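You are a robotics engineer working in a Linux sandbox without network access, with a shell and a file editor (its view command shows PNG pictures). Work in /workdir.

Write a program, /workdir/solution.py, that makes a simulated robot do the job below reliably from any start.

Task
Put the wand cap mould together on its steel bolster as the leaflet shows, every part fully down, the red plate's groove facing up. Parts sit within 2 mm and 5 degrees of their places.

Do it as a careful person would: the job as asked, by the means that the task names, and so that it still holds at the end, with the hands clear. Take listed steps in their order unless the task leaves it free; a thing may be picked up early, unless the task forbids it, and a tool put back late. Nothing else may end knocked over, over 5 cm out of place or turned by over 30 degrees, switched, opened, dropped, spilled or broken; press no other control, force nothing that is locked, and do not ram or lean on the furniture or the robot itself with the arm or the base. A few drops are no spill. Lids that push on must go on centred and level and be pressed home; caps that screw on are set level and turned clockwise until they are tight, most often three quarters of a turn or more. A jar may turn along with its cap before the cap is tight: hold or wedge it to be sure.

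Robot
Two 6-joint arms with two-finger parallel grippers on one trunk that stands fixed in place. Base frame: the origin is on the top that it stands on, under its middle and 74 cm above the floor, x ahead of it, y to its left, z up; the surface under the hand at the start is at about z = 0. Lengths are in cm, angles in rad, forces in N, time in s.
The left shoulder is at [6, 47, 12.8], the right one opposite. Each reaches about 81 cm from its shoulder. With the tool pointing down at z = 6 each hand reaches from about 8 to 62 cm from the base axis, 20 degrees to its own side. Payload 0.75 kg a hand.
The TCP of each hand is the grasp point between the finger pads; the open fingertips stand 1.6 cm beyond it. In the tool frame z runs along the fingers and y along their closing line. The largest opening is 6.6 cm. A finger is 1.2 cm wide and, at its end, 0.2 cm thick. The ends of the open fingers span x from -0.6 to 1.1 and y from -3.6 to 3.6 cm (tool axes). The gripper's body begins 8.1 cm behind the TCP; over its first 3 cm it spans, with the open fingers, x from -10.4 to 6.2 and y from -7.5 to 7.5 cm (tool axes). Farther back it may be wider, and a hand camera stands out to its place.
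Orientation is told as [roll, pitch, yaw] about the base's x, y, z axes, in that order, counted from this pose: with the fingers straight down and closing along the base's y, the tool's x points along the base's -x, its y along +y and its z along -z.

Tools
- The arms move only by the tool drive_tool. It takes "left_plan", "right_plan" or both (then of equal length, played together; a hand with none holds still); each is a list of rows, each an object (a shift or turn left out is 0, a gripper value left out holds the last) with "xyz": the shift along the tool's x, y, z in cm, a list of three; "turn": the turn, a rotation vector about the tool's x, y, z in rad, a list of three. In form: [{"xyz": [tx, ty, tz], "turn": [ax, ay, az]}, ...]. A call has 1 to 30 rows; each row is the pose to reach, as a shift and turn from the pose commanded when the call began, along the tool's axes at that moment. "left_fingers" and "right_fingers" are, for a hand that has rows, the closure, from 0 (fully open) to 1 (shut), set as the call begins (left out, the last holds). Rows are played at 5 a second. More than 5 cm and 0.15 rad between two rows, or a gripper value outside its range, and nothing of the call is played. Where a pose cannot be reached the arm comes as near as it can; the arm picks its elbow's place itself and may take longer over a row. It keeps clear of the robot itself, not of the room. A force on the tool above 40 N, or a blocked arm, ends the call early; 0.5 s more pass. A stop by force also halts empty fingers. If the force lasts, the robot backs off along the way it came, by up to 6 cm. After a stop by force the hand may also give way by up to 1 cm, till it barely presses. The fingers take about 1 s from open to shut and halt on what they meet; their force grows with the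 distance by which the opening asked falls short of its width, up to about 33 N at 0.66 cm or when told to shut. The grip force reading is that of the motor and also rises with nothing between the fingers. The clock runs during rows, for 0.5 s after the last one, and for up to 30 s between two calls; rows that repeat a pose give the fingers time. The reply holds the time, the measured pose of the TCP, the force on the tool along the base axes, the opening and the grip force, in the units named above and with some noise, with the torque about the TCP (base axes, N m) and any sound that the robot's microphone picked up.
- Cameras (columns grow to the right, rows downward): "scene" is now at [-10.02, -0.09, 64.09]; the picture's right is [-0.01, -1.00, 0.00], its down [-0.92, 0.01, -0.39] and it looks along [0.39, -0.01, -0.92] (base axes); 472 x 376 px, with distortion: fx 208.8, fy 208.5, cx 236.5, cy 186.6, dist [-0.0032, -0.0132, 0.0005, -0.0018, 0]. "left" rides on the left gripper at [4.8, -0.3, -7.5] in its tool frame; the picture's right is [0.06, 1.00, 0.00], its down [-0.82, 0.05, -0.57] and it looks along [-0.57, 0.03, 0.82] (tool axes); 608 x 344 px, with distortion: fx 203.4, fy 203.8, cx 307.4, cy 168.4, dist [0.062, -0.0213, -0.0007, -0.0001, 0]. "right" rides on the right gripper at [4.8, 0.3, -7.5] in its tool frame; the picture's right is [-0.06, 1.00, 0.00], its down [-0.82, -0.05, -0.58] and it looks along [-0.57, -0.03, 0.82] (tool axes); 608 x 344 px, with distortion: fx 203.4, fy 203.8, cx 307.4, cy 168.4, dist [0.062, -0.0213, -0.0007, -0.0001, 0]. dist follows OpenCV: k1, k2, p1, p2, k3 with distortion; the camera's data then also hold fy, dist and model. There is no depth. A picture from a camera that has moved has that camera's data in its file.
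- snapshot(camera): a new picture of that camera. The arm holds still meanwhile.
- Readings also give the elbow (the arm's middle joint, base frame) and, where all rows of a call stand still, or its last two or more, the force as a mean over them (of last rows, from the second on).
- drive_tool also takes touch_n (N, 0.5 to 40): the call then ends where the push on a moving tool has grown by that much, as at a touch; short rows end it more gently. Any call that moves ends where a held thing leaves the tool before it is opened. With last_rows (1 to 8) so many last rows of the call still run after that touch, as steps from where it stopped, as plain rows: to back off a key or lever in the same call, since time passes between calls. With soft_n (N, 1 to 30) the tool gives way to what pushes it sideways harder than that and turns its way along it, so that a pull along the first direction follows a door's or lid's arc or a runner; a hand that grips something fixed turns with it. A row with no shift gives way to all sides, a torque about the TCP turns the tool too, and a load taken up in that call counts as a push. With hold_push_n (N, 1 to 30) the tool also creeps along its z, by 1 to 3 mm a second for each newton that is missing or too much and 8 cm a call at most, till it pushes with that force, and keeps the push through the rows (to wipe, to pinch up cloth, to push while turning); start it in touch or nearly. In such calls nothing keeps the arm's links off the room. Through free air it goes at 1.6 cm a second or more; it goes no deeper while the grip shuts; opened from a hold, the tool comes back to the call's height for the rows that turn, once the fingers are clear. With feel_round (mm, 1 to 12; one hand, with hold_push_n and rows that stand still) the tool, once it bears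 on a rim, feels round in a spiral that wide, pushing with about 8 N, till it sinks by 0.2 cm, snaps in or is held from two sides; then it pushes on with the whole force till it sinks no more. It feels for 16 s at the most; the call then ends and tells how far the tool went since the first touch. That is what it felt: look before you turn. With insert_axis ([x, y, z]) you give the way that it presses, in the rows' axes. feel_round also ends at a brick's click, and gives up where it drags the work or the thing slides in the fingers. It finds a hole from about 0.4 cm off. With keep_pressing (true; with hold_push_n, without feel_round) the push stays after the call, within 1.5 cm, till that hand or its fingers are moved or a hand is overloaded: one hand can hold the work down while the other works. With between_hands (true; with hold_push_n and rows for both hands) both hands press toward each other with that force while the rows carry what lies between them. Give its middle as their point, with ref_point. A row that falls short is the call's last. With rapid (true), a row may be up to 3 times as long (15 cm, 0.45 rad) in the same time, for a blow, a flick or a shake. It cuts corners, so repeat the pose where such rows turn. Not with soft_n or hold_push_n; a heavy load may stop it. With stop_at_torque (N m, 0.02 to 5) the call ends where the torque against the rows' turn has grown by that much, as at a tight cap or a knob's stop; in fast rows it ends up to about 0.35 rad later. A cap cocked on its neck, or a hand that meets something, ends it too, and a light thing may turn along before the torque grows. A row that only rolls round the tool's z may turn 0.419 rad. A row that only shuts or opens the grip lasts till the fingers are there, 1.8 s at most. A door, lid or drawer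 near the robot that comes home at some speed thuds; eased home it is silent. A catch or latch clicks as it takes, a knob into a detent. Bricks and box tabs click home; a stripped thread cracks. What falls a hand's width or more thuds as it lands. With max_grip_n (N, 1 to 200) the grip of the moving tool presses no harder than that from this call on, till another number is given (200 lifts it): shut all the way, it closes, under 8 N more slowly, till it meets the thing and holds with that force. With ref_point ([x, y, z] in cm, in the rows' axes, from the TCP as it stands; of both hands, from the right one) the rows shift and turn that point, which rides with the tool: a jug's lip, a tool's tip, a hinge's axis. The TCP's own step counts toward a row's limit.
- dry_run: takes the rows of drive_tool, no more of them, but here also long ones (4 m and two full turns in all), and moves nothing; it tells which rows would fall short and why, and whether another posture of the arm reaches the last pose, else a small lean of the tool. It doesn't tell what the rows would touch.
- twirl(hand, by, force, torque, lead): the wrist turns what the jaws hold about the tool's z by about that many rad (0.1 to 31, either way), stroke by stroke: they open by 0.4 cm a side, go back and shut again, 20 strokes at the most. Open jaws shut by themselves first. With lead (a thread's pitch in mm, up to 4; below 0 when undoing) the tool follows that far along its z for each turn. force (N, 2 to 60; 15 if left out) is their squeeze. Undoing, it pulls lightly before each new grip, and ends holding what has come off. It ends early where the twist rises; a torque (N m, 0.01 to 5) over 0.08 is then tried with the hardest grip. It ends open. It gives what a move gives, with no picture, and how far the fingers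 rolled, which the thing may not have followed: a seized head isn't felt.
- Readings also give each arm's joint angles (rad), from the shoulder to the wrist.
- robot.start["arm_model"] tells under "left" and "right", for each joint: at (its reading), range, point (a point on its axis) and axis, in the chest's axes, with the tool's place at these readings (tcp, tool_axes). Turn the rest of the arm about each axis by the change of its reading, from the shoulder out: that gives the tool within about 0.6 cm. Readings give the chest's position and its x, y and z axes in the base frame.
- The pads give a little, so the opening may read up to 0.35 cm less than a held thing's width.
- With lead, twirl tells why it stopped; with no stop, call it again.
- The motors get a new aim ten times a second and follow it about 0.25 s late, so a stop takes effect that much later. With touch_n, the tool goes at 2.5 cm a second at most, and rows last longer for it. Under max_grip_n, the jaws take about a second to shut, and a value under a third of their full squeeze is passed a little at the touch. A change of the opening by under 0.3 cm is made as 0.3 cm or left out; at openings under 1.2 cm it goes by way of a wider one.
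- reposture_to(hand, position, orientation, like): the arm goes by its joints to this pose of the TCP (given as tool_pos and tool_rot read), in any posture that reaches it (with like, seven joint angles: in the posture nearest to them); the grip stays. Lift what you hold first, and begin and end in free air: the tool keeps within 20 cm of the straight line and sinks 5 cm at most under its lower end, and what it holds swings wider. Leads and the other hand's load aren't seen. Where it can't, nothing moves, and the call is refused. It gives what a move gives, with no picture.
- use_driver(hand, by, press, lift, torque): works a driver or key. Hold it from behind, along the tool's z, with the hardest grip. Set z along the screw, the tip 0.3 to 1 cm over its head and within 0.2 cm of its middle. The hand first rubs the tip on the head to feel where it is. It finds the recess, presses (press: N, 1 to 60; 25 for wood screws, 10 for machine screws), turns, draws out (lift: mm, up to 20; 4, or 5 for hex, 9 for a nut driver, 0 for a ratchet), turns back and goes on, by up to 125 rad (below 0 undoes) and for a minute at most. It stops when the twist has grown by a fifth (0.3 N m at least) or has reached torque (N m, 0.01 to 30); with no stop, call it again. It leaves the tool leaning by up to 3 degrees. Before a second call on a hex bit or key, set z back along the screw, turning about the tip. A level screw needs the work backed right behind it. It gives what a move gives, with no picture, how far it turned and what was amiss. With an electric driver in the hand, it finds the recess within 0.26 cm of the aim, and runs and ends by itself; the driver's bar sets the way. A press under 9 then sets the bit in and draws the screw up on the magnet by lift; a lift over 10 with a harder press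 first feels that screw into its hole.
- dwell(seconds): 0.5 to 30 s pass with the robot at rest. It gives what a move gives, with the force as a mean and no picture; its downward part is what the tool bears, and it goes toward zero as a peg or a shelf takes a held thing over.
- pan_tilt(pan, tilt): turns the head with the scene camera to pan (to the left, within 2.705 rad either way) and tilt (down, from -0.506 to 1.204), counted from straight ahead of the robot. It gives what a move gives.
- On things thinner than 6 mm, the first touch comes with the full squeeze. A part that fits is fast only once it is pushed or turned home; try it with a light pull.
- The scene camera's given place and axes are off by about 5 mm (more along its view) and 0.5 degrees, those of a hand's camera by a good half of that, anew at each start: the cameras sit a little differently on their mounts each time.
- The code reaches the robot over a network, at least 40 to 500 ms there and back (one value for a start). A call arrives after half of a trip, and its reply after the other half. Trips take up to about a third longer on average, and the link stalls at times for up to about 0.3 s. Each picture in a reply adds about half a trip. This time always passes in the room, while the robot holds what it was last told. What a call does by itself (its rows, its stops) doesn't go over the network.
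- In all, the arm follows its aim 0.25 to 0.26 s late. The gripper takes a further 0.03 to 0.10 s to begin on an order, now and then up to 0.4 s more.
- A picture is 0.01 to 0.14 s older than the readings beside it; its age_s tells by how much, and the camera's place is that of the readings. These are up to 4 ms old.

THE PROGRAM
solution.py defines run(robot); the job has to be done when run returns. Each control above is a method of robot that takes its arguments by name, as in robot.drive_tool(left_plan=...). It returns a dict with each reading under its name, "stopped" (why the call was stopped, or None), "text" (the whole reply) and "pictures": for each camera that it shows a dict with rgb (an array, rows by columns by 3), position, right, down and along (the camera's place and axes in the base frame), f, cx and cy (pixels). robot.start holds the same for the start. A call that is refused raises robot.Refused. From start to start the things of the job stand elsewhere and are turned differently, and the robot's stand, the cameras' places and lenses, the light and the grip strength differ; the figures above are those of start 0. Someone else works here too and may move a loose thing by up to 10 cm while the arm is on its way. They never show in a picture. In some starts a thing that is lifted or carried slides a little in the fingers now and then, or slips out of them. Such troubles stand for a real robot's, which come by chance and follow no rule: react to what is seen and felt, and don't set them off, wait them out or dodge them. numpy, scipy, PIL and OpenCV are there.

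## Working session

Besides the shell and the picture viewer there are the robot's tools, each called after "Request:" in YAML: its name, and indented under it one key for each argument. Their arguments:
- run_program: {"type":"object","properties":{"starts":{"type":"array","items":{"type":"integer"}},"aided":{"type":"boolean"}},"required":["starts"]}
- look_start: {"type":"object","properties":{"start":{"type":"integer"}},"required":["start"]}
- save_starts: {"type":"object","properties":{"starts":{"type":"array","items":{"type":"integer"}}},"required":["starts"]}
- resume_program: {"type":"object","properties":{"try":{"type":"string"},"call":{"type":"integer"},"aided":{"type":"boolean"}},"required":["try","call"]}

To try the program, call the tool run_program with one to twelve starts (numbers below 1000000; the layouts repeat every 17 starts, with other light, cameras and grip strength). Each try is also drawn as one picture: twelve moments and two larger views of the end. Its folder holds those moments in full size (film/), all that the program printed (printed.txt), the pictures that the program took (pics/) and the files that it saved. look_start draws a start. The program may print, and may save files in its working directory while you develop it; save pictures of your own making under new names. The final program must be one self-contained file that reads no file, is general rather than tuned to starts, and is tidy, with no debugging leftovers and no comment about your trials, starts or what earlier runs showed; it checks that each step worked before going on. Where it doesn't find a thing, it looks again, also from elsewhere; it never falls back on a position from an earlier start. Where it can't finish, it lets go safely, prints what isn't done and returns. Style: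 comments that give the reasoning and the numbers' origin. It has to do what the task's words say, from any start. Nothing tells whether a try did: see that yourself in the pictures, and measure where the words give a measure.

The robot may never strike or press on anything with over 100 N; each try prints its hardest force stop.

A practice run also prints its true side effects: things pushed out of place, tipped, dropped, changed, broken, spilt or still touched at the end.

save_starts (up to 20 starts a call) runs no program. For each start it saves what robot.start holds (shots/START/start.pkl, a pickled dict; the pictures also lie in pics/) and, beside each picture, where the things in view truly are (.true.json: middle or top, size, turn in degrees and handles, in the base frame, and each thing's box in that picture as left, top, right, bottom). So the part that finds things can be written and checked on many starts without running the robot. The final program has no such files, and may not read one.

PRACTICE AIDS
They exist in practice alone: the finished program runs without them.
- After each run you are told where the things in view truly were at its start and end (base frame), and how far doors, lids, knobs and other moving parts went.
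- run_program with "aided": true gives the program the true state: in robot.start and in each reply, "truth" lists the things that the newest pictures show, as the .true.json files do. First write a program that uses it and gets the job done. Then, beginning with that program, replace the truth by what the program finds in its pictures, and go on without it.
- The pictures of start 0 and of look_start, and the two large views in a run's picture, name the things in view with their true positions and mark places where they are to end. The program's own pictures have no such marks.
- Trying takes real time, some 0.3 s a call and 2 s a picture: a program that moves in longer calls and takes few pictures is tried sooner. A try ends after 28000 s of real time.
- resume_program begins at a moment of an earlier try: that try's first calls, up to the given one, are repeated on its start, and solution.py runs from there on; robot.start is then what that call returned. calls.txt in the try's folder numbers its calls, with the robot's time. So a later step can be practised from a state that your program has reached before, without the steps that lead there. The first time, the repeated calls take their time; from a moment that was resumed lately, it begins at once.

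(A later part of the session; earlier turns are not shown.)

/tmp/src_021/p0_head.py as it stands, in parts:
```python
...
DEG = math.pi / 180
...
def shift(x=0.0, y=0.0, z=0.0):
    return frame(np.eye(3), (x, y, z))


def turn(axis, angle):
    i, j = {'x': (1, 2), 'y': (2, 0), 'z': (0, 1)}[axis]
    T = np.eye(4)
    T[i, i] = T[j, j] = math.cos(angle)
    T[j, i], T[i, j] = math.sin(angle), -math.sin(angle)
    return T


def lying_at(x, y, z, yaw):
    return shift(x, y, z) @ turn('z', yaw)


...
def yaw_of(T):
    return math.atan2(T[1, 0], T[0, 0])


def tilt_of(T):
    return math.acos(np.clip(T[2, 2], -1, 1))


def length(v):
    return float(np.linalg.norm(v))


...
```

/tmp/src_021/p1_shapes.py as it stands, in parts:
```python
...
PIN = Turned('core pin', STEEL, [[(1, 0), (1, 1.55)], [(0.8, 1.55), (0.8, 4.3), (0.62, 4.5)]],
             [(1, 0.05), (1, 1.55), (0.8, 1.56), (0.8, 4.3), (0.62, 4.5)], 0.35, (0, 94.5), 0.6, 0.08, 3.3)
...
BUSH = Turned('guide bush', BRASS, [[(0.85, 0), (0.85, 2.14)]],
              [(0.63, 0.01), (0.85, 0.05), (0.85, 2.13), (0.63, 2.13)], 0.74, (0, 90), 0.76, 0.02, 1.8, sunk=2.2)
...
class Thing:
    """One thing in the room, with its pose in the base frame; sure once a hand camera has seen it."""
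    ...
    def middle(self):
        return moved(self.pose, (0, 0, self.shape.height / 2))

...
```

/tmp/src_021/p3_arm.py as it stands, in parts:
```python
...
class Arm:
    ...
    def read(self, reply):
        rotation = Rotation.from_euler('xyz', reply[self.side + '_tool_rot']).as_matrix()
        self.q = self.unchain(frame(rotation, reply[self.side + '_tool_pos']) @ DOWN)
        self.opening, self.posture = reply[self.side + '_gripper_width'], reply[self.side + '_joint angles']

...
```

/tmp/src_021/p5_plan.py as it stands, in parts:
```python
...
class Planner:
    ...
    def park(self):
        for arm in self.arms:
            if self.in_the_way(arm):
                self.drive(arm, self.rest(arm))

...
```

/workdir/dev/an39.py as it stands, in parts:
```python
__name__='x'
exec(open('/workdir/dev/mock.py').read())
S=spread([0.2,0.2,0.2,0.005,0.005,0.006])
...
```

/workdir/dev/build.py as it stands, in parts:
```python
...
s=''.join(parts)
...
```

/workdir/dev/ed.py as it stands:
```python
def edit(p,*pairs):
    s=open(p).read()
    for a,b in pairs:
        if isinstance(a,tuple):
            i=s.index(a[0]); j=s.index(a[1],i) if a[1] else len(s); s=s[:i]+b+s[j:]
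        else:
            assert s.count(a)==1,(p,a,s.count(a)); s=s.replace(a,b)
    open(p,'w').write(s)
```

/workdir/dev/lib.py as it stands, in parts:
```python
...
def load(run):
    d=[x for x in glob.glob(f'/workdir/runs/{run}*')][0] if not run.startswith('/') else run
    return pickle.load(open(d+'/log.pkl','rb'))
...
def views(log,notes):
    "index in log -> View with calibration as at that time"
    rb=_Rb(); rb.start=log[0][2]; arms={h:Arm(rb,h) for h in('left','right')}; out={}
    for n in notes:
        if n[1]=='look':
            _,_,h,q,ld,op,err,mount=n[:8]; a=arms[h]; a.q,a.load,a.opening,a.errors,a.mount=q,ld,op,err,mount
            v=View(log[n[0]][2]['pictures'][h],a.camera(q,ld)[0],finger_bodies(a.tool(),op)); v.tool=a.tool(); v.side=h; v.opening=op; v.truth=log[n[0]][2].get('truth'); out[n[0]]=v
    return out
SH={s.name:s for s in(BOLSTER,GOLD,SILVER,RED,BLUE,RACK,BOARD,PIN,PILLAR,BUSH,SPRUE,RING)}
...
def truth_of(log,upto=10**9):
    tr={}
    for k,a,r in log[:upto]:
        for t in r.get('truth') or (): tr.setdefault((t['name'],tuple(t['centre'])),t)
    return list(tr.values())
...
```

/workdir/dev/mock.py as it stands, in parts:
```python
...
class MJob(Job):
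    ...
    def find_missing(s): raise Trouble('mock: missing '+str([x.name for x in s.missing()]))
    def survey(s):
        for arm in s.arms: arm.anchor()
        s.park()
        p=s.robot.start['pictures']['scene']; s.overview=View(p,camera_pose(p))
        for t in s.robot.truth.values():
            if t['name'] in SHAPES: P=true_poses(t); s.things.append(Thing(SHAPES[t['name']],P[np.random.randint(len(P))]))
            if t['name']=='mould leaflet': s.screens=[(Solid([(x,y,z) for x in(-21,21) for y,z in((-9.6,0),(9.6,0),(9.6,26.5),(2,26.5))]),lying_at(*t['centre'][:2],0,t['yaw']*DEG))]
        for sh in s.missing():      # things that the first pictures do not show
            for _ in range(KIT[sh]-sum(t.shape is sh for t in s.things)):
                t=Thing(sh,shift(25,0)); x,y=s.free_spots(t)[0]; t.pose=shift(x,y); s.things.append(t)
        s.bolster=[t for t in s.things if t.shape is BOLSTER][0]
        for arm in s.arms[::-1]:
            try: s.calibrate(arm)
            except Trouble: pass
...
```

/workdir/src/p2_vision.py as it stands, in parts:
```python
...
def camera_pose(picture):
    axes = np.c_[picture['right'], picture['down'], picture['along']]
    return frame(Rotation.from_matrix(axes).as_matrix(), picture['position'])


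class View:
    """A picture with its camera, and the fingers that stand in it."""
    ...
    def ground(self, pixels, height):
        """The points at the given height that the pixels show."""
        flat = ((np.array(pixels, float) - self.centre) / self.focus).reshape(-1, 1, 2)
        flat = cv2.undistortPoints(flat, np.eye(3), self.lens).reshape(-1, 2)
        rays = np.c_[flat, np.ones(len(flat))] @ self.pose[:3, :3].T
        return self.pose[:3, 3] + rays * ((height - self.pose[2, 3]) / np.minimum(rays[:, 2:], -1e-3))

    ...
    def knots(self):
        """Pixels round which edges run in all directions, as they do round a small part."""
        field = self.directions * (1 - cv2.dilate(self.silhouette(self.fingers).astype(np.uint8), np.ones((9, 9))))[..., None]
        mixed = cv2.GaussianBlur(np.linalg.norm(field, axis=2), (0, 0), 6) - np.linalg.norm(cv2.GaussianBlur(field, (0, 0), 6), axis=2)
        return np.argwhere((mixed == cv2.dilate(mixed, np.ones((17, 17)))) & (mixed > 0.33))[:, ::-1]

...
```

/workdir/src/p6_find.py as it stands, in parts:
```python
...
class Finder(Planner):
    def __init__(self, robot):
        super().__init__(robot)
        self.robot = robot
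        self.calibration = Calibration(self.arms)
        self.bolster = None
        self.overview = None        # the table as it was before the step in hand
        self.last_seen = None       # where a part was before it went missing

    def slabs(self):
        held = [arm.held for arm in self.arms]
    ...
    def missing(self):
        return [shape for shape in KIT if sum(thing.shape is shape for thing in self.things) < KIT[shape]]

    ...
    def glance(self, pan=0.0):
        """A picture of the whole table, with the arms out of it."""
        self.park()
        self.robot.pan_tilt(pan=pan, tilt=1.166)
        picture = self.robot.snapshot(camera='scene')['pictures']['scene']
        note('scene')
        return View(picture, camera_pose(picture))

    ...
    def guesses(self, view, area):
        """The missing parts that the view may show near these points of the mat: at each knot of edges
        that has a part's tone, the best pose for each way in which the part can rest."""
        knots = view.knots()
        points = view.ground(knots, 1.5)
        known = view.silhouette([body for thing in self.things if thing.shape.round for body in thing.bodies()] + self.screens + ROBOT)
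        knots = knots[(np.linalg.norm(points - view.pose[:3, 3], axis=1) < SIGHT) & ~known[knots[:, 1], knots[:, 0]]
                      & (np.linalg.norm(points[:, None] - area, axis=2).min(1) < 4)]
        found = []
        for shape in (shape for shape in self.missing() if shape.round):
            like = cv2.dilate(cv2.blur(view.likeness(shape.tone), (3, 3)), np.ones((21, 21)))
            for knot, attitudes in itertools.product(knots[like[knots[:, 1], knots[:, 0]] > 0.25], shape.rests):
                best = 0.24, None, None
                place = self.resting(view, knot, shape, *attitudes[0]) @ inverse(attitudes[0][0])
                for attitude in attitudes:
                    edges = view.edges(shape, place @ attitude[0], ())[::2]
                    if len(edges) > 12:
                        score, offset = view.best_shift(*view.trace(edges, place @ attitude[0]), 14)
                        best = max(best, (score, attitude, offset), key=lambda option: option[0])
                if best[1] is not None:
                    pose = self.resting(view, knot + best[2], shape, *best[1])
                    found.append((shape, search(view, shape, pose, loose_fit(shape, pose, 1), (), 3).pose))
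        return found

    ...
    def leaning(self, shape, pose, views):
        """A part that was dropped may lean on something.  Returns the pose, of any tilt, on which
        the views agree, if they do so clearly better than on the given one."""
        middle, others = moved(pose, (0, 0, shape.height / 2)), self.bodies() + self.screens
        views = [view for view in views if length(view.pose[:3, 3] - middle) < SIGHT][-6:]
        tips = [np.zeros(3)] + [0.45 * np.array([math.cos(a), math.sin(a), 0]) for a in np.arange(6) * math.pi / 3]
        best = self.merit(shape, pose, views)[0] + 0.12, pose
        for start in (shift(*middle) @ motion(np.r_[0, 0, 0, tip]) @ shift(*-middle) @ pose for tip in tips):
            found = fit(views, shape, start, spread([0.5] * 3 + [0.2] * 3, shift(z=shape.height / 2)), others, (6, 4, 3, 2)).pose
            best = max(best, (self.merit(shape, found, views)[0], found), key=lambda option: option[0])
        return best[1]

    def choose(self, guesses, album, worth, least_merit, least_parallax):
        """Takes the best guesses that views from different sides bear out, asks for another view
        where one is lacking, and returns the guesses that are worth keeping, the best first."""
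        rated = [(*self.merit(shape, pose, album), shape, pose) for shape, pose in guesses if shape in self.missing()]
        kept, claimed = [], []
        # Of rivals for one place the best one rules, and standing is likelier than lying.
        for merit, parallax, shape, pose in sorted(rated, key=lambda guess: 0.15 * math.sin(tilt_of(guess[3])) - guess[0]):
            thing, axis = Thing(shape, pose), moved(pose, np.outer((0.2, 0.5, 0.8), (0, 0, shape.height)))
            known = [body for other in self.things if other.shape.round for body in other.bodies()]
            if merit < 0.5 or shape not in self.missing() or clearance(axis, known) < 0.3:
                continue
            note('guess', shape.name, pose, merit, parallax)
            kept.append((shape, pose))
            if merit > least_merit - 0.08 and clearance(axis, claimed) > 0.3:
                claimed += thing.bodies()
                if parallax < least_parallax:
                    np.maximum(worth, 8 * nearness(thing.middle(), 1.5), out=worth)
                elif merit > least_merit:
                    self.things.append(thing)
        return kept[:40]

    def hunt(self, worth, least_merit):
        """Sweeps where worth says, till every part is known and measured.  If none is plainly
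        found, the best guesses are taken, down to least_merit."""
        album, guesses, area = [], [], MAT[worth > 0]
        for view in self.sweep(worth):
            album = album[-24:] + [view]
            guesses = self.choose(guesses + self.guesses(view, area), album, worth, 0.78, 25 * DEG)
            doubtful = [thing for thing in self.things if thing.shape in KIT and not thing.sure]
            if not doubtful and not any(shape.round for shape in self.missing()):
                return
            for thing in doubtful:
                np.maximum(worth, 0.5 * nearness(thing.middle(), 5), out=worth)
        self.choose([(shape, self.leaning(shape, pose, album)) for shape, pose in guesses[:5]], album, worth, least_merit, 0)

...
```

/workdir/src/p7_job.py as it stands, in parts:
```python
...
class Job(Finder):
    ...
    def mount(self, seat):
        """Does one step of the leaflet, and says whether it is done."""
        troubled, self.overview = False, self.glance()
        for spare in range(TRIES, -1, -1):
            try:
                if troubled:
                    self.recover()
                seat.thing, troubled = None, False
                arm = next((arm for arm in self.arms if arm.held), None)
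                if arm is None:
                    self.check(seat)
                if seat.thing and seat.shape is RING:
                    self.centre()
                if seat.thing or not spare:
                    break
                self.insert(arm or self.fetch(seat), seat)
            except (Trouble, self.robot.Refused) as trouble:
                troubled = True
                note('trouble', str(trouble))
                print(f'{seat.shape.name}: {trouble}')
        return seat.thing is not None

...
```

```bash
cd /workdir && cat > /tmp/e2.py <<'E'
exec(open('/workdir/dev/ed.py').read())
edit('src/p6_find.py',
("""        self.last_seen = None       # where a part was before it went missing
""","""        self.last_seen = None       # where a part was before it went missing
        self.finds = []             # where parts were taken to be during the step in hand
"""),
("""        knots = view.knots()
        points = view.ground(knots, 1.5)
""","""        knots = view.knots()
        if not len(knots):
            return []
        points = view.ground(knots, 1.5)
"""),
("""        rated = [(*self.merit(shape, pose, album), shape, pose) for shape, pose in guesses if shape in self.missing()]
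        kept, claimed = [], []
""","""        rated, kept, claimed = [], [], []
        for shape, pose in (guess for guess in guesses if guess[0] in self.missing()):
            merit, parallax = self.merit(shape, pose, album)
            # A place that has already led to nothing counts for less each time.
            rated.append((merit - 0.1 * sum(length(find - Thing(shape, pose).middle()) < 2 for find in self.finds), parallax, shape, pose))
"""),
("""                    self.things.append(thing)
        return kept[:40]""","""                    self.things.append(thing)
                    self.finds.append(thing.middle())
        return kept[:40]"""),
("self.choose([(shape, self.leaning(shape, pose, album)) for shape, pose in guesses[:5]], album","self.choose(guesses + [(shape, self.leaning(shape, pose, album)) for shape, pose in guesses[:5]], album"),
)
edit('src/p7_job.py',
("""        troubled, self.overview = False, self.glance()
""","""        troubled, self.overview, self.finds = False, None, []
"""),
("""                seat.thing, troubled = None, False
""","""                seat.thing, troubled, self.overview = None, False, self.overview or self.glance()
"""))
E
python /tmp/e2.py; export OMP_NUM_THREADS=1; cat > dev/an53.py <<'E'
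exec(open('/workdir/dev/lib.py').read())
def test(run,lo,hi,shape):
    log,notes=load(run); V=views(log,notes)
    class Rb: start=log[0][2]
    F=Finder(Rb)
    for n in notes:
        if n[1]=='fit' and n[2]=='cal' and n[3] in('rack','bolster') and n[5]>0.85 and n[0]<lo:
            F.things=[t for t in F.things if t.shape is not SH[n[3]]]+[Thing(SH[n[3]],lying_at(*n[4][:2,3],0,yaw_of(n[4])))]
    album=[v for i,v in V.items() if lo<i<=hi]
    last=max(n[0] for n in notes if n[1]=='guess' and n[0]<=hi)
    G=[n[3] for n in notes if n[1]=='guess' and n[0]==last and n[2]==shape.name][:5]
    print(run,len(album),[ (t['centre'],t['yaw'],t['tilt']) for t in truth_of(log[lo:hi]) if shape.name[-4:] in t['name'] and t['centre'][2]<2.9])
    for P in G:
        t=time.time(); Q=F.leaning(shape,P,album)
        print('  ',Thing(shape,P).middle().round(1),'t%.0f'%(tilt_of(P)/DEG),np.round(F.merit(shape,P,album),2),'->',Thing(shape,Q).middle().round(1),'t%.0f'%(tilt_of(Q)/DEG),Q[:3,2].round(2),np.round(F.merit(shape,Q,album),2),'%.1fs'%(time.time()-t))
test('021_start53',500,519,BUSH)
test('021_start53',500,532,BUSH)
test('021_start58',350,365,PIN)
test('021_start58',350,376,PIN)
test('021_start58',385,424,PIN)
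E
python dev/an53.py
```

```text
021_start53 5 [([36.9, -25.2, 1.9], -98.0, 31), ([24.5, -35.6, 1.4], -176.0, 0)]
   [ 36.8 -24.8   1.7] t0 [0.66 0.66] -> [ 36.5 -24.6   1.8] t38 [ 0.36 -0.5   0.79] [1.08 0.67] 0.3s
   [ 37.  -25.5   1.7] t0 [0.64 0.67] -> [ 36.9 -25.1   1.6] t51 [ 0.53 -0.57  0.63] [0.81 0.67] 0.2s
   [ 37.  -25.2   1.7] t0 [0.64 0.66] -> [ 36.6 -24.5   1.8] t39 [ 0.32 -0.53  0.78] [1.06 0.66] 0.2s
   [ 36.4 -24.5   2.2] t90 [0.66 0.7 ] -> [ 36.6 -24.5   1.9] t140 [-0.33  0.55 -0.77] [1.06 0.71] 0.2s
021_start53 9 [([36.9, -25.2, 1.9], -98.0, 31), ([24.5, -35.6, 1.4], -176.0, 0)]
   [ 36.8 -24.8   1.7] t0 [0.63 0.8 ] -> [ 36.5 -24.6   1.8] t38 [ 0.4  -0.47  0.79] [1.   1.34] 0.4s
   [ 37.  -25.5   1.7] t0 [0.61 0.81] -> [ 36.5 -24.8   1.7] t25 [ 0.35 -0.25  0.9 ] [0.91 1.32] 0.3s
   [ 37.  -25.2   1.7] t0 [0.61 0.8 ] -> [ 36.6 -24.6   1.8] t39 [ 0.31 -0.55  0.78] [1.02 1.34] 0.2s
021_start58 4 [([24.5, -18.1, 0.9], 86.0, 95)]
   [ 25.  -17.9   1. ] t94 [0.74 0.7 ] -> [ 25.  -17.9   1. ] t94 [ 0.95 -0.31 -0.08] [0.74 0.7 ] 0.3s
   [ 25.  -17.9   1. ] t94 [0.74 0.7 ] -> [ 25.  -17.9   1. ] t94 [ 0.95 -0.31 -0.08] [0.74 0.7 ] 0.2s
   [ 25.1 -18.    1. ] t95 [0.7 0.7] -> [ 25.2 -18.1   1.4] t116 [ 0.89 -0.17 -0.43] [0.85 0.74] 0.3s
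   [ 25.  -17.6   1. ] t94 [0.71 0.71] -> [ 25.  -17.6   1. ] t94 [-0.98  0.2  -0.08] [0.71 0.71] 0.3s
   [ 25.1 -18.    0.9] t95 [0.68 0.7 ] -> [ 25.1 -18.    0.9] t95 [ 0.96 -0.25 -0.08] [0.68 0.7 ] 0.3s
021_start58 7 [([24.5, -18.1, 0.9], 86.0, 95)]
   [ 25.  -17.9   1. ] t94 [0.72 1.14] -> [ 25.  -17.9   1. ] t94 [ 0.95 -0.31 -0.08] [0.72 1.14] 0.5s
   [ 25.  -17.9   1. ] t94 [0.72 1.14] -> [ 25.  -17.9   1. ] t94 [ 0.95 -0.31 -0.08] [0.72 1.14] 0.4s
   [ 25.1 -18.    1. ] t95 [0.7  1.14] -> [ 25.1 -18.    1. ] t95 [ 0.97 -0.22 -0.08] [0.7  1.14] 0.4s
   [ 25.  -18.    0.9] t94 [0.7  1.14] -> [ 25.  -18.    0.9] t94 [ 0.96 -0.26 -0.08] [0.7  1.14] 0.5s
   [ 25.1 -18.    0.9] t95 [0.69 1.14] -> [ 25.1 -18.    0.9] t95 [ 0.96 -0.25 -0.08] [0.69 1.14] 0.4s
021_start58 11 [([24.5, -18.1, 0.9], 86.0, 95)]
   [27.7 13.6  2.3] t0 [0.5  1.09] -> [27.7 13.6  2.3] t0 [-0. -0.  1.] [0.5  1.09] 0.4s
   [27.8 17.6  1.7] t95 [0.53 1.23] -> [27.8 17.6  1.7] t95 [ 0.01  1.   -0.08] [0.53 1.23] 0.4s
   [27.8 17.6  1.7] t95 [0.53 1.23] -> [27.8 17.6  1.7] t95 [ 0.01  1.   -0.08] [0.53 1.23] 0.3s
   [39.6 17.6  1.7] t94 [0.51 0.85] -> [39.6 17.6  1.7] t94 [ 0.15  0.99 -0.08] [0.51 0.85] 0.2s
   [ 25.1 -18.    1. ] t95 [0.58 1.15] -> [ 25.1 -18.    1. ] t95 [ 0.97 -0.22 -0.08] [0.58 1.15] 0.4s
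```

```bash
cd /workdir && cat > /tmp/e3.py <<'E'
exec(open('/workdir/dev/ed.py').read())
edit('src/p6_find.py',
("best = self.merit(shape, pose, views)[0] + 0.12, pose","best = self.merit(shape, pose, views)[0] + 0.2, pose"),
("""key=lambda option: option[0])
        return best[1]
""","""key=lambda option: option[0])
        upside_down = shape is BUSH and best[1][2, 2] < -0.1        # its two ends are alike
        return best[1] @ shift(z=shape.height) @ turn('x', math.pi) if upside_down else best[1]
"""))
edit('dev/mock.py',
("    def survey(s):\n","""    def glance(s,pan=0):
        s.park(); p=s.robot.start['pictures']['scene']; return View(p,camera_pose(p))
    def survey(s):
"""))
E
python /tmp/e3.py; export OMP_NUM_THREADS=1; (python dev/mock.py 12 14 > /tmp/m1.txt &  python dev/mock.py 16 3 > /tmp/m2.txt; wait); cut -c1-260 /tmp/m1.txt /tmp/m2.txt; python dev/build.py dev; cp -r src /tmp/src_022
```

```text
The mould is assembled.
12 ok t=1374 calls=592 pics=136 cpu=37 guipi:r12 guipi:r12 corpi:r12 corpi:r12 corpi:r12 corpi:r-45 corpi:r12 golpl:l12 silpl:l18 guibu:r12 guibu:r12 redpl:l12 blupl:l12 sprbu:r12 locri:r-8 
    122 149 226 [59] 141 90 207 [60] 105 112 159 [110] 96 89 132 [111] 87 71 110 [110] 89 95 117 [110] 95 98 [82] 97 [64] 149 49 [146] 66 [121] 185 212 388 278 [21] 187 144 274 296 [22] 161 48 [90] 69 [64] 130 45 [146] 81 [101] 88 106 109 [65] 63 67 126 [90] 7
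The mould is assembled.
14 ok t=1382 calls=577 pics=133 cpu=39 guipi:r27 guipi:r12 corpi:r20 corpi:l12 corpi:r12 corpi:r12 golpl:l12 silpl:l12 guibu:r35 guibu:r12 redpl:l12 blupl:l12 sprbu:r12 locri:r-27 
    123 142 208 [60] 100 183 205 [62] 108 128 162 [110] 100 96 119 [111] 87 72 108 [110] 82 61 131 [112] 103 98 [84] 95 [66] 150 48 [182] 64 [124] 122 135 392 294 [22] 168 149 169 296 [22] 153 47 [108] 48 [79] 142 82 [139] 52 [101] 102 95 67 [63] 81 58 117 [88
The mould is assembled.
16 ok t=1425 calls=601 pics=136 cpu=40 guipi:r27 guipi:r12 corpi:l12 corpi:r12 corpi:r12 corpi:r-45 corpi:r12 golpl:l12 silpl:l20 guibu:r20 guibu:r12 redpl:l12 blupl:l12 sprbu:r12 locri:r-16 
    125 142 214 [60] 181 89 214 [59] 99 130 166 [110] 98 88 133 [111] 85 71 111 [110] 80 59 132 [112] 95 165 [129] 148 [132] 131 47 [179] 67 [121] 168 217 392 271 [22] 166 146 165 296 [22] 150 48 [90] 53 [76] 129 82 [148] 66 [97] 101 94 168 [63] 84 56 126 [90]
The mould is assembled.
3 ok t=1384 calls=580 pics=133 cpu=37 guipi:r27 guipi:r12 corpi:r20 corpi:r12 corpi:r12 corpi:r4 golpl:l12 silpl:l12 guibu:r35 guibu:r12 redpl:l12 blupl:l12 sprbu:r12 locri:r-16 
    151 129 213 [60] 135 154 211 [60] 124 126 141 [108] 98 90 139 [110] 93 71 108 [112] 61 76 113 [111] 96 152 [129] 97 [62] 150 48 [139] 71 [170] 140 152 392 275 [21] 166 194 227 297 [22] 157 48 [88] 88 [104] 132 47 [120] 83 [102] 76 88 116 [65] 71 46 131 [91
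2077 lines
```

Request:
run_program:
  starts: [53,54,58,62,63,64,65,66,67]
  aided: true

```text
start 53: the program ran to its end; ended at 1326 s after 852 calls; force stops 0; side effects: none; picture: runs/022_start53/film.png
truly, at the start (base frame, cm): mould bolster middle [29.2, 1.1, 1.2], turned -87.0 degrees; gold stripper plate middle [33.3, 36.1, 2.1], turned -5.0 degrees; silver cavity plate middle [31.9, 19.2, 2.7], turned -5.0 degrees; red runner plate middle [34.0, 44.6, 2.1], turned -5.0 degrees; blue top plate middle [32.6, 27.7, 2.3], turned -5.0 degrees; core pin middle [23.8, -44.1, 2.3], turned -151.0 degrees; core pin middle [43.0, -25.9, 2.3], turned 47.0 degrees; core pin middle [21.9, -24.0, 2.3], turned 101.0 degrees; core pin middle [14.0, -23.3, 2.3], turned -28.0 degrees; guide pillar middle [36.8, -14.5, 4.1], turned -90.0 degrees; guide bush middle [36.8, -24.9, 1.7], turned -90.0 degrees; guide pillar middle [36.8, -19.7, 4.1], turned -90.0 degrees; guide bush middle [39.8, 0.8, 1.1], turned -119.0 degrees; sprue bush middle [24.5, -35.6, 1.4], turned -176.0 degrees; locating ring middle [42.8, -35.0, 0.6], turned -80.0 degrees; plate board middle [32.9, 31.9, 0.8], turned -95.0 degrees
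truly, at the end (base frame, cm): mould bolster middle [29.2, 1.1, 1.2], turned -87.0 degrees; gold stripper plate middle [29.2, 1.1, 2.9], turned 93.0 degrees; silver cavity plate middle [29.2, 1.0, 4.5], turned 93.0 degrees; red runner plate middle [29.2, 1.0, 6.1], turned 93.0 degrees; blue top plate middle [29.2, 1.0, 7.3], turned 93.0 degrees; guide pillar middle [28.9, 7.9, 4.3], turned 81.0 degrees; guide pillar middle [29.5, -5.7, 4.3], turned -110.0 degrees; sprue bush middle [29.2, 1.1, 8.1], turned 89.0 degrees; locating ring middle [29.2, 1.1, 8.6], turned -18.0 degrees; blue hose plug middle [47.1, 50.2, 0.7], turned 180.0 degrees; plate board middle [32.9, 31.9, 0.8], turned -95.0 degrees; black hose plug middle [47.1, -45.7, 0.7], turned 0.0 degrees; blue hose plug middle [51.5, 50.2, 0.7], turned -180.0 degrees; blue air hose middle [49.3, 39.1, 0.4]; black hose plug middle [51.5, -45.7, 0.7], turned 0.0 degrees; blue hose plug middle [55.6, 50.2, 0.7], turned 180.0 degrees
guide pillar: the right arm was stopped: stopped in row 10 (right hand): the held thing left the tool; the commanded pose is now the measured one
The mould is assembled.
real 1050 s, cpu 103 s

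start 54: the program ran to its end; ended at 1616 s after 846 calls; force stops 0; side effects: none; picture: runs/022_start54/film.png
truly, at the start (base frame, cm): mould bolster middle [31.1, 2.5, 1.2], turned -114.0 degrees; gold stripper plate middle [33.9, 36.1, 2.1], turned -3.0 degrees; silver cavity plate middle [33.0, 19.1, 2.7], turned -3.0 degrees; red runner plate middle [34.3, 44.6, 2.1], turned -3.0 degrees; blue top plate middle [33.4, 27.6, 2.3], turned -3.0 degrees; core pin middle [44.2, -38.1, 2.3], turned 23.0 degrees; core pin middle [54.2, -22.8, 2.3], turned 13.0 degrees; core pin middle [16.8, -33.6, 2.3], turned -94.0 degrees; core pin middle [21.4, -23.5, 2.3], turned -18.0 degrees; guide pillar middle [36.8, -14.5, 4.1], turned -90.0 degrees; guide bush middle [36.8, -24.9, 1.7], turned -90.0 degrees; guide pillar middle [36.8, -19.7, 4.1], turned -90.0 degrees; guide bush middle [44.6, -23.4, 1.1], turned 92.0 degrees; sprue bush middle [11.0, -28.6, 1.4], turned 8.0 degrees; locating ring middle [38.6, -45.9, 0.6], turned 119.0 degrees; core rack middle [33.8, -25.3, 0.7], turned -90.0 degrees
truly, at the end (base frame, cm): mould bolster middle [31.1, 2.5, 1.2], turned -114.0 degrees; gold stripper plate middle [31.1, 2.4, 2.9], turned 66.0 degrees; silver cavity plate middle [31.1, 2.5, 4.5], turned 66.0 degrees; red runner plate middle [31.1, 2.4, 6.1], turned 66.0 degrees; blue top plate middle [31.1, 2.5, 7.3], turned 66.0 degrees; guide pillar middle [33.9, 8.6, 4.3], turned -167.0 degrees; guide pillar middle [28.3, -3.8, 4.3], turned -131.0 degrees; sprue bush middle [31.0, 2.5, 8.1], turned -150.0 degrees; locating ring middle [31.0, 2.5, 8.6], turned -115.0 degrees; blue hose plug middle [47.1, 50.2, 0.7], turned 180.0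 degrees; black hose plug middle [47.1, -45.7, 0.7], turned 0.0 degrees; plate board middle [33.7, 31.9, 0.8], turned -93.0 degrees; blue hose plug middle [51.5, 50.2, 0.7], turned -180.0 degrees; black hose plug middle [51.5, -45.7, 0.7], turned 0.0 degrees; blue air hose middle [49.3, 39.0, 0.4]; core rack middle [33.8, -25.3, 0.7], turned -90.0 degrees
The mould is assembled.
real 1200 s, cpu 97 s

start 58: the program ran to its end; ended at 1627 s after 897 calls; force stops 0; side effects: none; picture: runs/022_start58/film.png
truly, at the start (base frame, cm): mould bolster middle [32.7, -3.3, 1.2], turned -89.0 degrees; gold stripper plate middle [34.8, 31.0, 2.1], turned 0.0 degrees; silver cavity plate middle [34.8, 14.0, 2.7], turned 0.0 degrees; red runner plate middle [34.8, 39.5, 2.1], turned 0.0 degrees; blue top plate middle [34.8, 22.5, 2.3], turned 0.0 degrees; core pin middle [24.7, -0.5, 2.3], turned -87.0 degrees; core pin middle [41.9, 0.1, 2.3], turned 173.0 degrees; core pin middle [30.0, -29.9, 2.9], turned -90.0 degrees; core pin middle [14.1, -25.5, 2.3], turned -30.0 degrees; guide pillar middle [36.6, -19.4, 4.1], turned -90.0 degrees; guide bush middle [36.6, -29.8, 1.7], turned -90.0 degrees; guide pillar middle [36.6, -24.6, 4.1], turned -90.0 degrees; guide bush middle [21.7, -46.2, 1.1], turned 178.0 degrees; sprue bush middle [13.6, -33.7, 1.4], turned 117.0 degrees; locating ring middle [45.4, -34.7, 0.9], turned 60.0 degrees; core rack middle [33.6, -30.2, 0.7], turned -90.0 degrees
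truly, at the end (base frame, cm): mould bolster middle [32.7, -3.3, 1.2], turned -89.0 degrees; gold stripper plate middle [32.7, -3.4, 2.9], turned 91.0 degrees; silver cavity plate middle [32.8, -3.4, 4.5], turned -89.0 degrees; red runner plate middle [32.7, -3.4, 6.1], turned 91.0 degrees; blue top plate middle [32.7, -3.4, 7.3], turned 91.0 degrees; guide pillar middle [32.6, 3.4, 4.3], turned 139.0 degrees; guide pillar middle [32.9, -10.2, 4.3], turned -75.0 degrees; sprue bush middle [32.7, -3.4, 8.1], turned -2.0 degrees; locating ring middle [32.6, -3.3, 8.6], turned 121.0 degrees; black hose plug middle [47.1, -50.7, 0.7], turned 0.0 degrees; blue hose plug middle [47.1, 45.2, 0.7], turned 180.0 degrees; core rack middle [33.6, -30.2, 0.7], turned -90.0 degrees; black hose plug middle [51.5, -50.7, 0.7], turned 0.0 degrees; blue hose plug middle [51.5, 45.2, 0.7], turned -180.0 degrees; plate board middle [34.8, 26.7, 0.8], turned -90.0 degrees; black air hose middle [49.3, -39.5, 0.4]
sprue bush: the sprue bush is not where it was
The mould is assembled.
real 1210 s, cpu 94 s

start 62: the program ran to its end; ended at 1603 s after 943 calls; force stops 0; side effects: none; picture: runs/022_start62/film.png
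truly, at the start (base frame, cm): mould bolster middle [29.4, -7.9, 1.2], turned -86.0 degrees; gold stripper plate middle [34.8, 26.0, 2.1], turned 0.0 degrees; silver cavity plate middle [34.8, 9.0, 2.7], turned 0.0 degrees; red runner plate middle [34.8, 34.5, 2.1], turned 0.0 degrees; blue top plate middle [34.8, 17.5, 2.3], turned 0.0 degrees; core pin middle [31.0, -53.9, 2.3], turned -179.0 degrees; core pin middle [45.7, -33.6, 0.9], turned 93.0 degrees; core pin middle [16.6, -33.0, 2.3], turned -73.0 degrees; core pin middle [20.9, -41.0, 2.3], turned -66.0 degrees; guide pillar middle [36.6, -23.1, 4.1], turned -90.0 degrees; guide bush middle [36.6, -33.5, 1.7], turned -90.0 degrees; guide pillar middle [36.6, -28.3, 4.1], turned -90.0 degrees; guide bush middle [14.3, -11.4, 1.1], turned 108.0 degrees; sprue bush middle [22.2, -32.9, 1.4], turned 7.0 degrees; locating ring middle [40.7, -44.4, 1.7], turned -112.0 degrees; core rack middle [33.6, -34.0, 0.7], turned -90.0 degrees
truly, at the end (base frame, cm): mould bolster middle [29.4, -7.9, 1.2], turned -86.0 degrees; gold stripper plate middle [29.4, -7.8, 2.9], turned 94.0 degrees; silver cavity plate middle [29.4, -7.8, 4.5], turned -86.0 degrees; red runner plate middle [29.4, -7.8, 6.1], turned 94.0 degrees; blue top plate middle [29.4, -7.9, 7.3], turned 94.0 degrees; guide pillar middle [29.9, -14.6, 4.3], turned -72.0 degrees; sprue bush middle [29.4, -7.9, 8.1], turned 14.0 degrees; locating ring middle [29.4, -7.9, 8.6], turned -53.0 degrees; black hose plug middle [47.1, -55.7, 0.7], turned 0.0 degrees; core rack middle [33.6, -34.0, 0.7], turned -90.0 degrees; black hose plug middle [51.5, -55.7, 0.7], turned 0.0 degrees; black air hose middle [49.3, -44.5, 0.4]; blue hose plug middle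 [47.1, 40.2, 0.7], turned 180.0 degrees; black hose plug middle [55.6, -55.7, 0.7], turned 0.0 degrees; blue hose plug middle [51.5, 40.2, 0.7], turned -180.0 degrees; black air hose middle [57.8, -44.5, 0.4]
guide bush: the right arm was stopped: stopped in row 6 (right hand): the held thing left the tool; the commanded pose is now the measured one
The mould is assembled.
real 1196 s, cpu 111 s

start 63: the program ran to its end; ended at 1370 s after 884 calls; force stops 0; side effects: none; picture: runs/022_start63/film.png
truly, at the start (base frame, cm): mould bolster middle [29.9, -3.2, 1.2], turned -90.0 degrees; gold stripper plate middle [34.8, 31.0, 2.1], turned 0.0 degrees; silver cavity plate middle [21.8, 14.1, 2.0], turned 7.0 degrees; red runner plate middle [34.8, 39.5, 2.1], turned 0.0 degrees; blue top plate middle [34.8, 22.5, 2.3], turned 0.0 degrees; core pin middle [44.7, -45.3, 0.9], turned 93.0 degrees; core pin middle [16.6, 0.4, 2.3], turned 28.0 degrees; core pin middle [16.0, -28.2, 2.3], turned 50.0 degrees; core pin middle [22.8, -29.0, 2.3], turned -117.0 degrees; guide pillar middle [36.8, -19.5, 4.1], turned -90.0 degrees; guide bush middle [36.8, -29.9, 1.7], turned -90.0 degrees; guide pillar middle [36.8, -24.7, 4.1], turned -90.0 degrees; guide bush middle [41.9, -10.8, 1.1], turned 3.0 degrees; sprue bush middle [16.7, -34.0, 1.4], turned 52.0 degrees; locating ring middle [33.0, -47.4, 0.6], turned 176.0 degrees; plate board middle [34.8, 26.7, 0.8], turned -90.0 degrees
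truly, at the end (base frame, cm): mould bolster middle [29.9, -3.2, 1.2], turned -90.0 degrees; gold stripper plate middle [30.0, -3.3, 2.9], turned 90.0 degrees; silver cavity plate middle [30.0, -3.2, 4.5], turned 90.0 degrees; red runner plate middle [29.9, -3.2, 6.1], turned 90.0 degrees; blue top plate middle [29.9, -3.2, 7.3], turned 90.0 degrees; guide pillar middle [29.9, 3.6, 4.3], turned 139.0 degrees; guide pillar middle [30.0, -10.0, 4.3], turned -59.0 degrees; sprue bush middle [29.8, -3.3, 8.1], turned -32.0 degrees; locating ring middle [29.8, -3.3, 8.6], turned 147.0 degrees; blue hose plug middle [47.1, 45.2, 0.7], turned 180.0 degrees; black hose plug middle [47.2, -50.7, 0.7], turned 0.0 degrees; core rack middle [33.8, -30.3, 0.7], turned -90.0 degrees; blue hose plug middle [51.5, 45.2, 0.7], turned -180.0 degrees; black hose plug middle [51.5, -50.7, 0.7], turned 0.0 degrees; plate board middle [34.8, 26.7, 0.8], turned -90.0 degrees; black air hose middle [49.3, -39.5, 0.4]
The mould is assembled.
real 1091 s, cpu 99 s

start 64: the program ran to its end; ended at 1428 s after 779 calls; force stops 0; side effects: none; picture: runs/022_start64/film.png
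truly, at the start (base frame, cm): mould bolster middle [23.0, 7.9, 1.2], turned -85.0 degrees; gold stripper plate middle [25.3, 41.2, 2.1], turned -3.0 degrees; silver cavity plate middle [24.5, 24.3, 2.7], turned -3.0 degrees; red runner plate middle [25.7, 49.7, 2.1], turned -3.0 degrees; blue top plate middle [24.9, 32.7, 2.3], turned -3.0 degrees; core pin middle [31.3, 8.6, 2.3], turned 49.0 degrees; core pin middle [10.8, 16.2, 2.3], turned -87.0 degrees; core pin middle [6.8, -28.1, 2.3], turned -82.0 degrees; core pin middle [1.6, -19.9, 2.3], turned 9.0 degrees; guide pillar middle [26.8, -9.5, 4.1], turned -90.0 degrees; guide bush middle [26.8, -19.9, 1.7], turned -90.0 degrees; guide pillar middle [26.8, -14.7, 4.1], turned -90.0 degrees; guide bush middle [18.5, -38.7, 1.1], turned 133.0 degrees; sprue bush middle [13.0, -20.0, 1.4], turned 37.0 degrees; locating ring middle [22.7, -25.9, 2.0], turned 113.0 degrees; mould leaflet middle [48.2, 7.3, 13.3], turned -85.0 degrees
truly, at the end (base frame, cm): mould bolster middle [23.0, 7.9, 1.2], turned -85.0 degrees; gold stripper plate middle [22.9, 7.9, 2.9], turned 95.0 degrees; silver cavity plate middle [22.9, 7.9, 4.5], turned 95.0 degrees; red runner plate middle [22.9, 7.8, 6.1], turned 95.0 degrees; blue top plate middle [22.8, 7.8, 7.3], turned 95.0 degrees; guide pillar middle [22.3, 14.6, 4.3], turned 130.0 degrees; guide pillar middle [23.5, 1.1, 4.3], turned -175.0 degrees; sprue bush middle [22.8, 7.8, 8.1], turned -51.0 degrees; locating ring middle [22.8, 7.8, 8.6], turned -166.0 degrees; blue hose plug middle [37.1, 55.2, 0.7], turned 180.0 degrees; blue hose plug middle [41.5, 55.2, 0.7], turned -180.0 degrees; black hose plug middle [37.1, -40.7, 0.7], turned 0.0 degrees; plate board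 middle [25.1, 37.0, 0.8], turned -93.0 degrees; blue air hose middle [39.3, 44.1, 0.4]; blue hose plug middle [45.6, 55.2, 0.7], turned 180.0 degrees; black hose plug middle [41.5, -40.7, 0.7], turned 0.0 degrees
The mould is assembled.
real 1114 s, cpu 101 s

start 65: the program ran to its end; ended at 1814 s after 985 calls; force stops 0; side effects: none; picture: runs/022_start65/film.png
truly, at the start (base frame, cm): mould bolster middle [30.5, 2.5, 1.2], turned -88.0 degrees; gold stripper plate middle [33.5, 36.1, 2.1], turned 0.0 degrees; silver cavity plate middle [33.5, 19.1, 2.7], turned 0.0 degrees; red runner plate middle [33.4, 44.6, 2.1], turned 0.0 degrees; blue top plate middle [33.5, 27.6, 2.3], turned 0.0 degrees; core pin middle [13.8, -1.5, 2.3], turned -139.0 degrees; core pin middle [22.6, -5.7, 2.3], turned 144.0 degrees; core pin middle [21.2, -22.8, 2.3], turned 101.0 degrees; core pin middle [22.1, -29.8, 2.3], turned -4.0 degrees; guide pillar middle [36.8, -14.5, 4.1], turned -90.0 degrees; guide bush middle [36.8, -24.9, 1.7], turned -90.0 degrees; guide pillar middle [36.8, -19.7, 4.1], turned -90.0 degrees; guide bush middle [46.1, -21.2, 1.1], turned -84.0 degrees; sprue bush middle [14.8, -30.2, 1.4], turned 41.0 degrees; locating ring middle [45.7, -34.1, 1.0], turned -106.0 degrees; core rack middle [33.8, -25.3, 0.7], turned -90.0 degrees
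truly, at the end (base frame, cm): mould bolster middle [30.5, 2.5, 1.2], turned -88.0 degrees; gold stripper plate middle [30.5, 2.5, 2.9], turned 92.0 degrees; silver cavity plate middle [30.5, 2.6, 4.5], turned 92.0 degrees; red runner plate middle [30.5, 2.5, 6.1], turned 92.0 degrees; blue top plate middle [30.5, 2.5, 7.3], turned 92.0 degrees; guide pillar middle [30.2, 9.3, 4.3], turned -171.0 degrees; guide pillar middle [30.8, -4.3, 4.3], turned -148.0 degrees; sprue bush middle [30.5, 2.6, 8.1], turned -105.0 degrees; locating ring middle [30.4, 2.6, 8.6], turned -27.0 degrees; blue hose plug middle [47.1, 50.2, 0.7], turned 180.0 degrees; black hose plug middle [47.1, -45.7, 0.7], turned 0.0 degrees; plate board middle [33.5, 31.8, 0.8], turned -90.0 degrees; blue hose plug middle [51.5, 50.2, 0.7], turned -180.0 degrees; black hose plug middle [51.5, -45.7, 0.7], turned 0.0 degrees; blue air hose middle [49.3, 39.0, 0.4]; core rack middle [33.8, -25.1, 0.7], turned -90.0 degrees
guide pillar: the right arm was stopped: stopped in row 11 (right hand): the held thing left the tool; the commanded pose is now the measured one
blue plate: the left arm was stopped: stopped in row 4 (left hand): the held thing left the tool; the commanded pose is now the measured one
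The mould is assembled.
real 1396 s, cpu 115 s

start 66: the program ran to its end; ended at 2583 s after 1454 calls; force stops 0; side effects: none; picture: runs/022_start66/film.png
truly, at the start (base frame, cm): mould bolster middle [29.1, 3.7, 1.2], turned -92.0 degrees; gold stripper plate middle [34.8, 36.0, 2.1], turned 0.0 degrees; silver cavity plate middle [41.3, 10.2, 2.0], turned 94.0 degrees; red runner plate middle [34.8, 44.5, 2.1], turned 0.0 degrees; blue top plate middle [34.8, 27.5, 2.3], turned 0.0 degrees; core pin middle [35.9, -44.0, 2.3], turned -177.0 degrees; core pin middle [44.1, -5.5, 2.3], turned 115.0 degrees; core pin middle [23.4, -31.6, 2.3], turned -162.0 degrees; core pin middle [15.6, -36.7, 2.3], turned -69.0 degrees; guide pillar middle [36.8, -14.5, 4.1], turned -90.0 degrees; guide bush middle [36.8, -24.9, 1.7], turned -90.0 degrees; guide pillar middle [36.8, -19.7, 4.1], turned -90.0 degrees; guide bush middle [36.5, -5.6, 1.1], turned 93.0 degrees; sprue bush middle [13.0, -30.4, 1.4], turned 130.0 degrees; locating ring middle [35.2, -37.7, 2.0], turned -166.0 degrees; plate board middle [34.8, 31.7, 0.8], turned -90.0 degrees
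truly, at the end (base frame, cm): mould bolster middle [29.1, 3.7, 1.2], turned -92.0 degrees; gold stripper plate middle [29.1, 3.7, 2.9], turned 88.0 degrees; silver cavity plate middle [29.2, 3.7, 4.5], turned 88.0 degrees; red runner plate middle [29.2, 3.7, 6.1], turned 88.0 degrees; blue top plate middle [29.2, 3.8, 7.3], turned 88.0 degrees; guide pillar middle [29.3, 10.5, 4.3], turned 57.0 degrees; guide pillar middle [28.9, -3.1, 4.3], turned -149.0 degrees; sprue bush middle [29.1, 3.8, 8.1], turned 2.0 degrees; locating ring middle [29.1, 3.7, 8.6], turned -122.0 degrees; blue hose plug middle [47.1, 50.2, 0.7], turned 180.0 degrees; black hose plug middle [47.1, -45.7, 0.7], turned 0.0 degrees; plate board middle [34.8, 31.7, 0.8], turned -90.0 degrees; blue hose plug middle [51.5, 50.2, 0.7], turned -180.0 degrees; blue air hose middle [49.3, 39.1, 0.4]; black hose plug middle [51.5, -45.7, 0.7], turned 0.0 degrees; blue hose plug middle [55.6, 50.2, 0.7], turned 180.0 degrees
core pin: the core pin did not go in, and was put down to be gripped anew
core pin: the core pin is not where it was
core pin: no core pin is to be found
The mould is assembled.
real 1842 s, cpu 214 s

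start 67: the program ran to its end; ended at 1351 s after 836 calls; force stops 0; side effects: none; picture: runs/022_start67/film.png
truly, at the start (base frame, cm): mould bolster middle [31.8, 2.3, 1.2], turned -90.0 degrees; gold stripper plate middle [34.8, 36.0, 2.1], turned 0.0 degrees; silver cavity plate middle [42.0, 1.8, 1.1], turned -85.0 degrees; red runner plate middle [34.8, 44.5, 2.1], turned 0.0 degrees; blue top plate middle [34.8, 27.5, 2.3], turned 0.0 degrees; core pin middle [27.4, -45.8, 0.9], turned 179.0 degrees; core pin middle [23.8, 11.0, 2.3], turned 60.0 degrees; core pin middle [22.9, -22.0, 2.3], turned 148.0 degrees; core pin middle [16.6, -21.0, 2.3], turned -15.0 degrees; guide pillar middle [36.8, -14.5, 4.1], turned -90.0 degrees; guide bush middle [36.8, -24.9, 1.7], turned -90.0 degrees; guide pillar middle [36.8, -19.7, 4.1], turned -90.0 degrees; guide bush middle [44.1, -41.0, 1.1], turned 23.0 degrees; sprue bush middle [11.9, -26.7, 1.4], turned -100.0 degrees; locating ring middle [43.6, -24.8, 0.6], turned -93.0 degrees; core rack middle [33.8, -25.3, 0.7], turned -90.0 degrees
truly, at the end (base frame, cm): mould bolster middle [31.8, 2.3, 1.2], turned -90.0 degrees; gold stripper plate middle [31.8, 2.3, 2.9], turned 90.0 degrees; silver cavity plate middle [31.7, 2.2, 4.5], turned -90.0 degrees; red runner plate middle [31.7, 2.2, 6.1], turned 90.0 degrees; blue top plate middle [31.7, 2.3, 7.3], turned 90.0 degrees; guide pillar middle [31.8, 9.1, 4.3], turned 180.0 degrees; guide pillar middle [31.8, -4.5, 4.3], turned 0.0 degrees; sprue bush middle [31.7, 2.3, 8.1], turned 138.0 degrees; locating ring middle [31.7, 2.4, 8.6], turned -50.0 degrees; black hose plug middle [47.1, -45.7, 0.7], turned 0.0 degrees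; blue hose plug middle [47.1, 50.2, 0.7], turned 180.0 degrees; plate board middle [34.8, 31.7, 0.8], turned -90.0 degrees; black hose plug middle [51.5, -45.7, 0.7], turned 0.0 degrees; blue hose plug middle [51.5, 50.2, 0.7], turned -180.0 degrees; core rack middle [33.8, -25.3, 0.7], turned -90.0 degrees; blue air hose middle [49.3, 39.0, 0.4]
The mould is assembled.
real 1037 s, cpu 94 s
```

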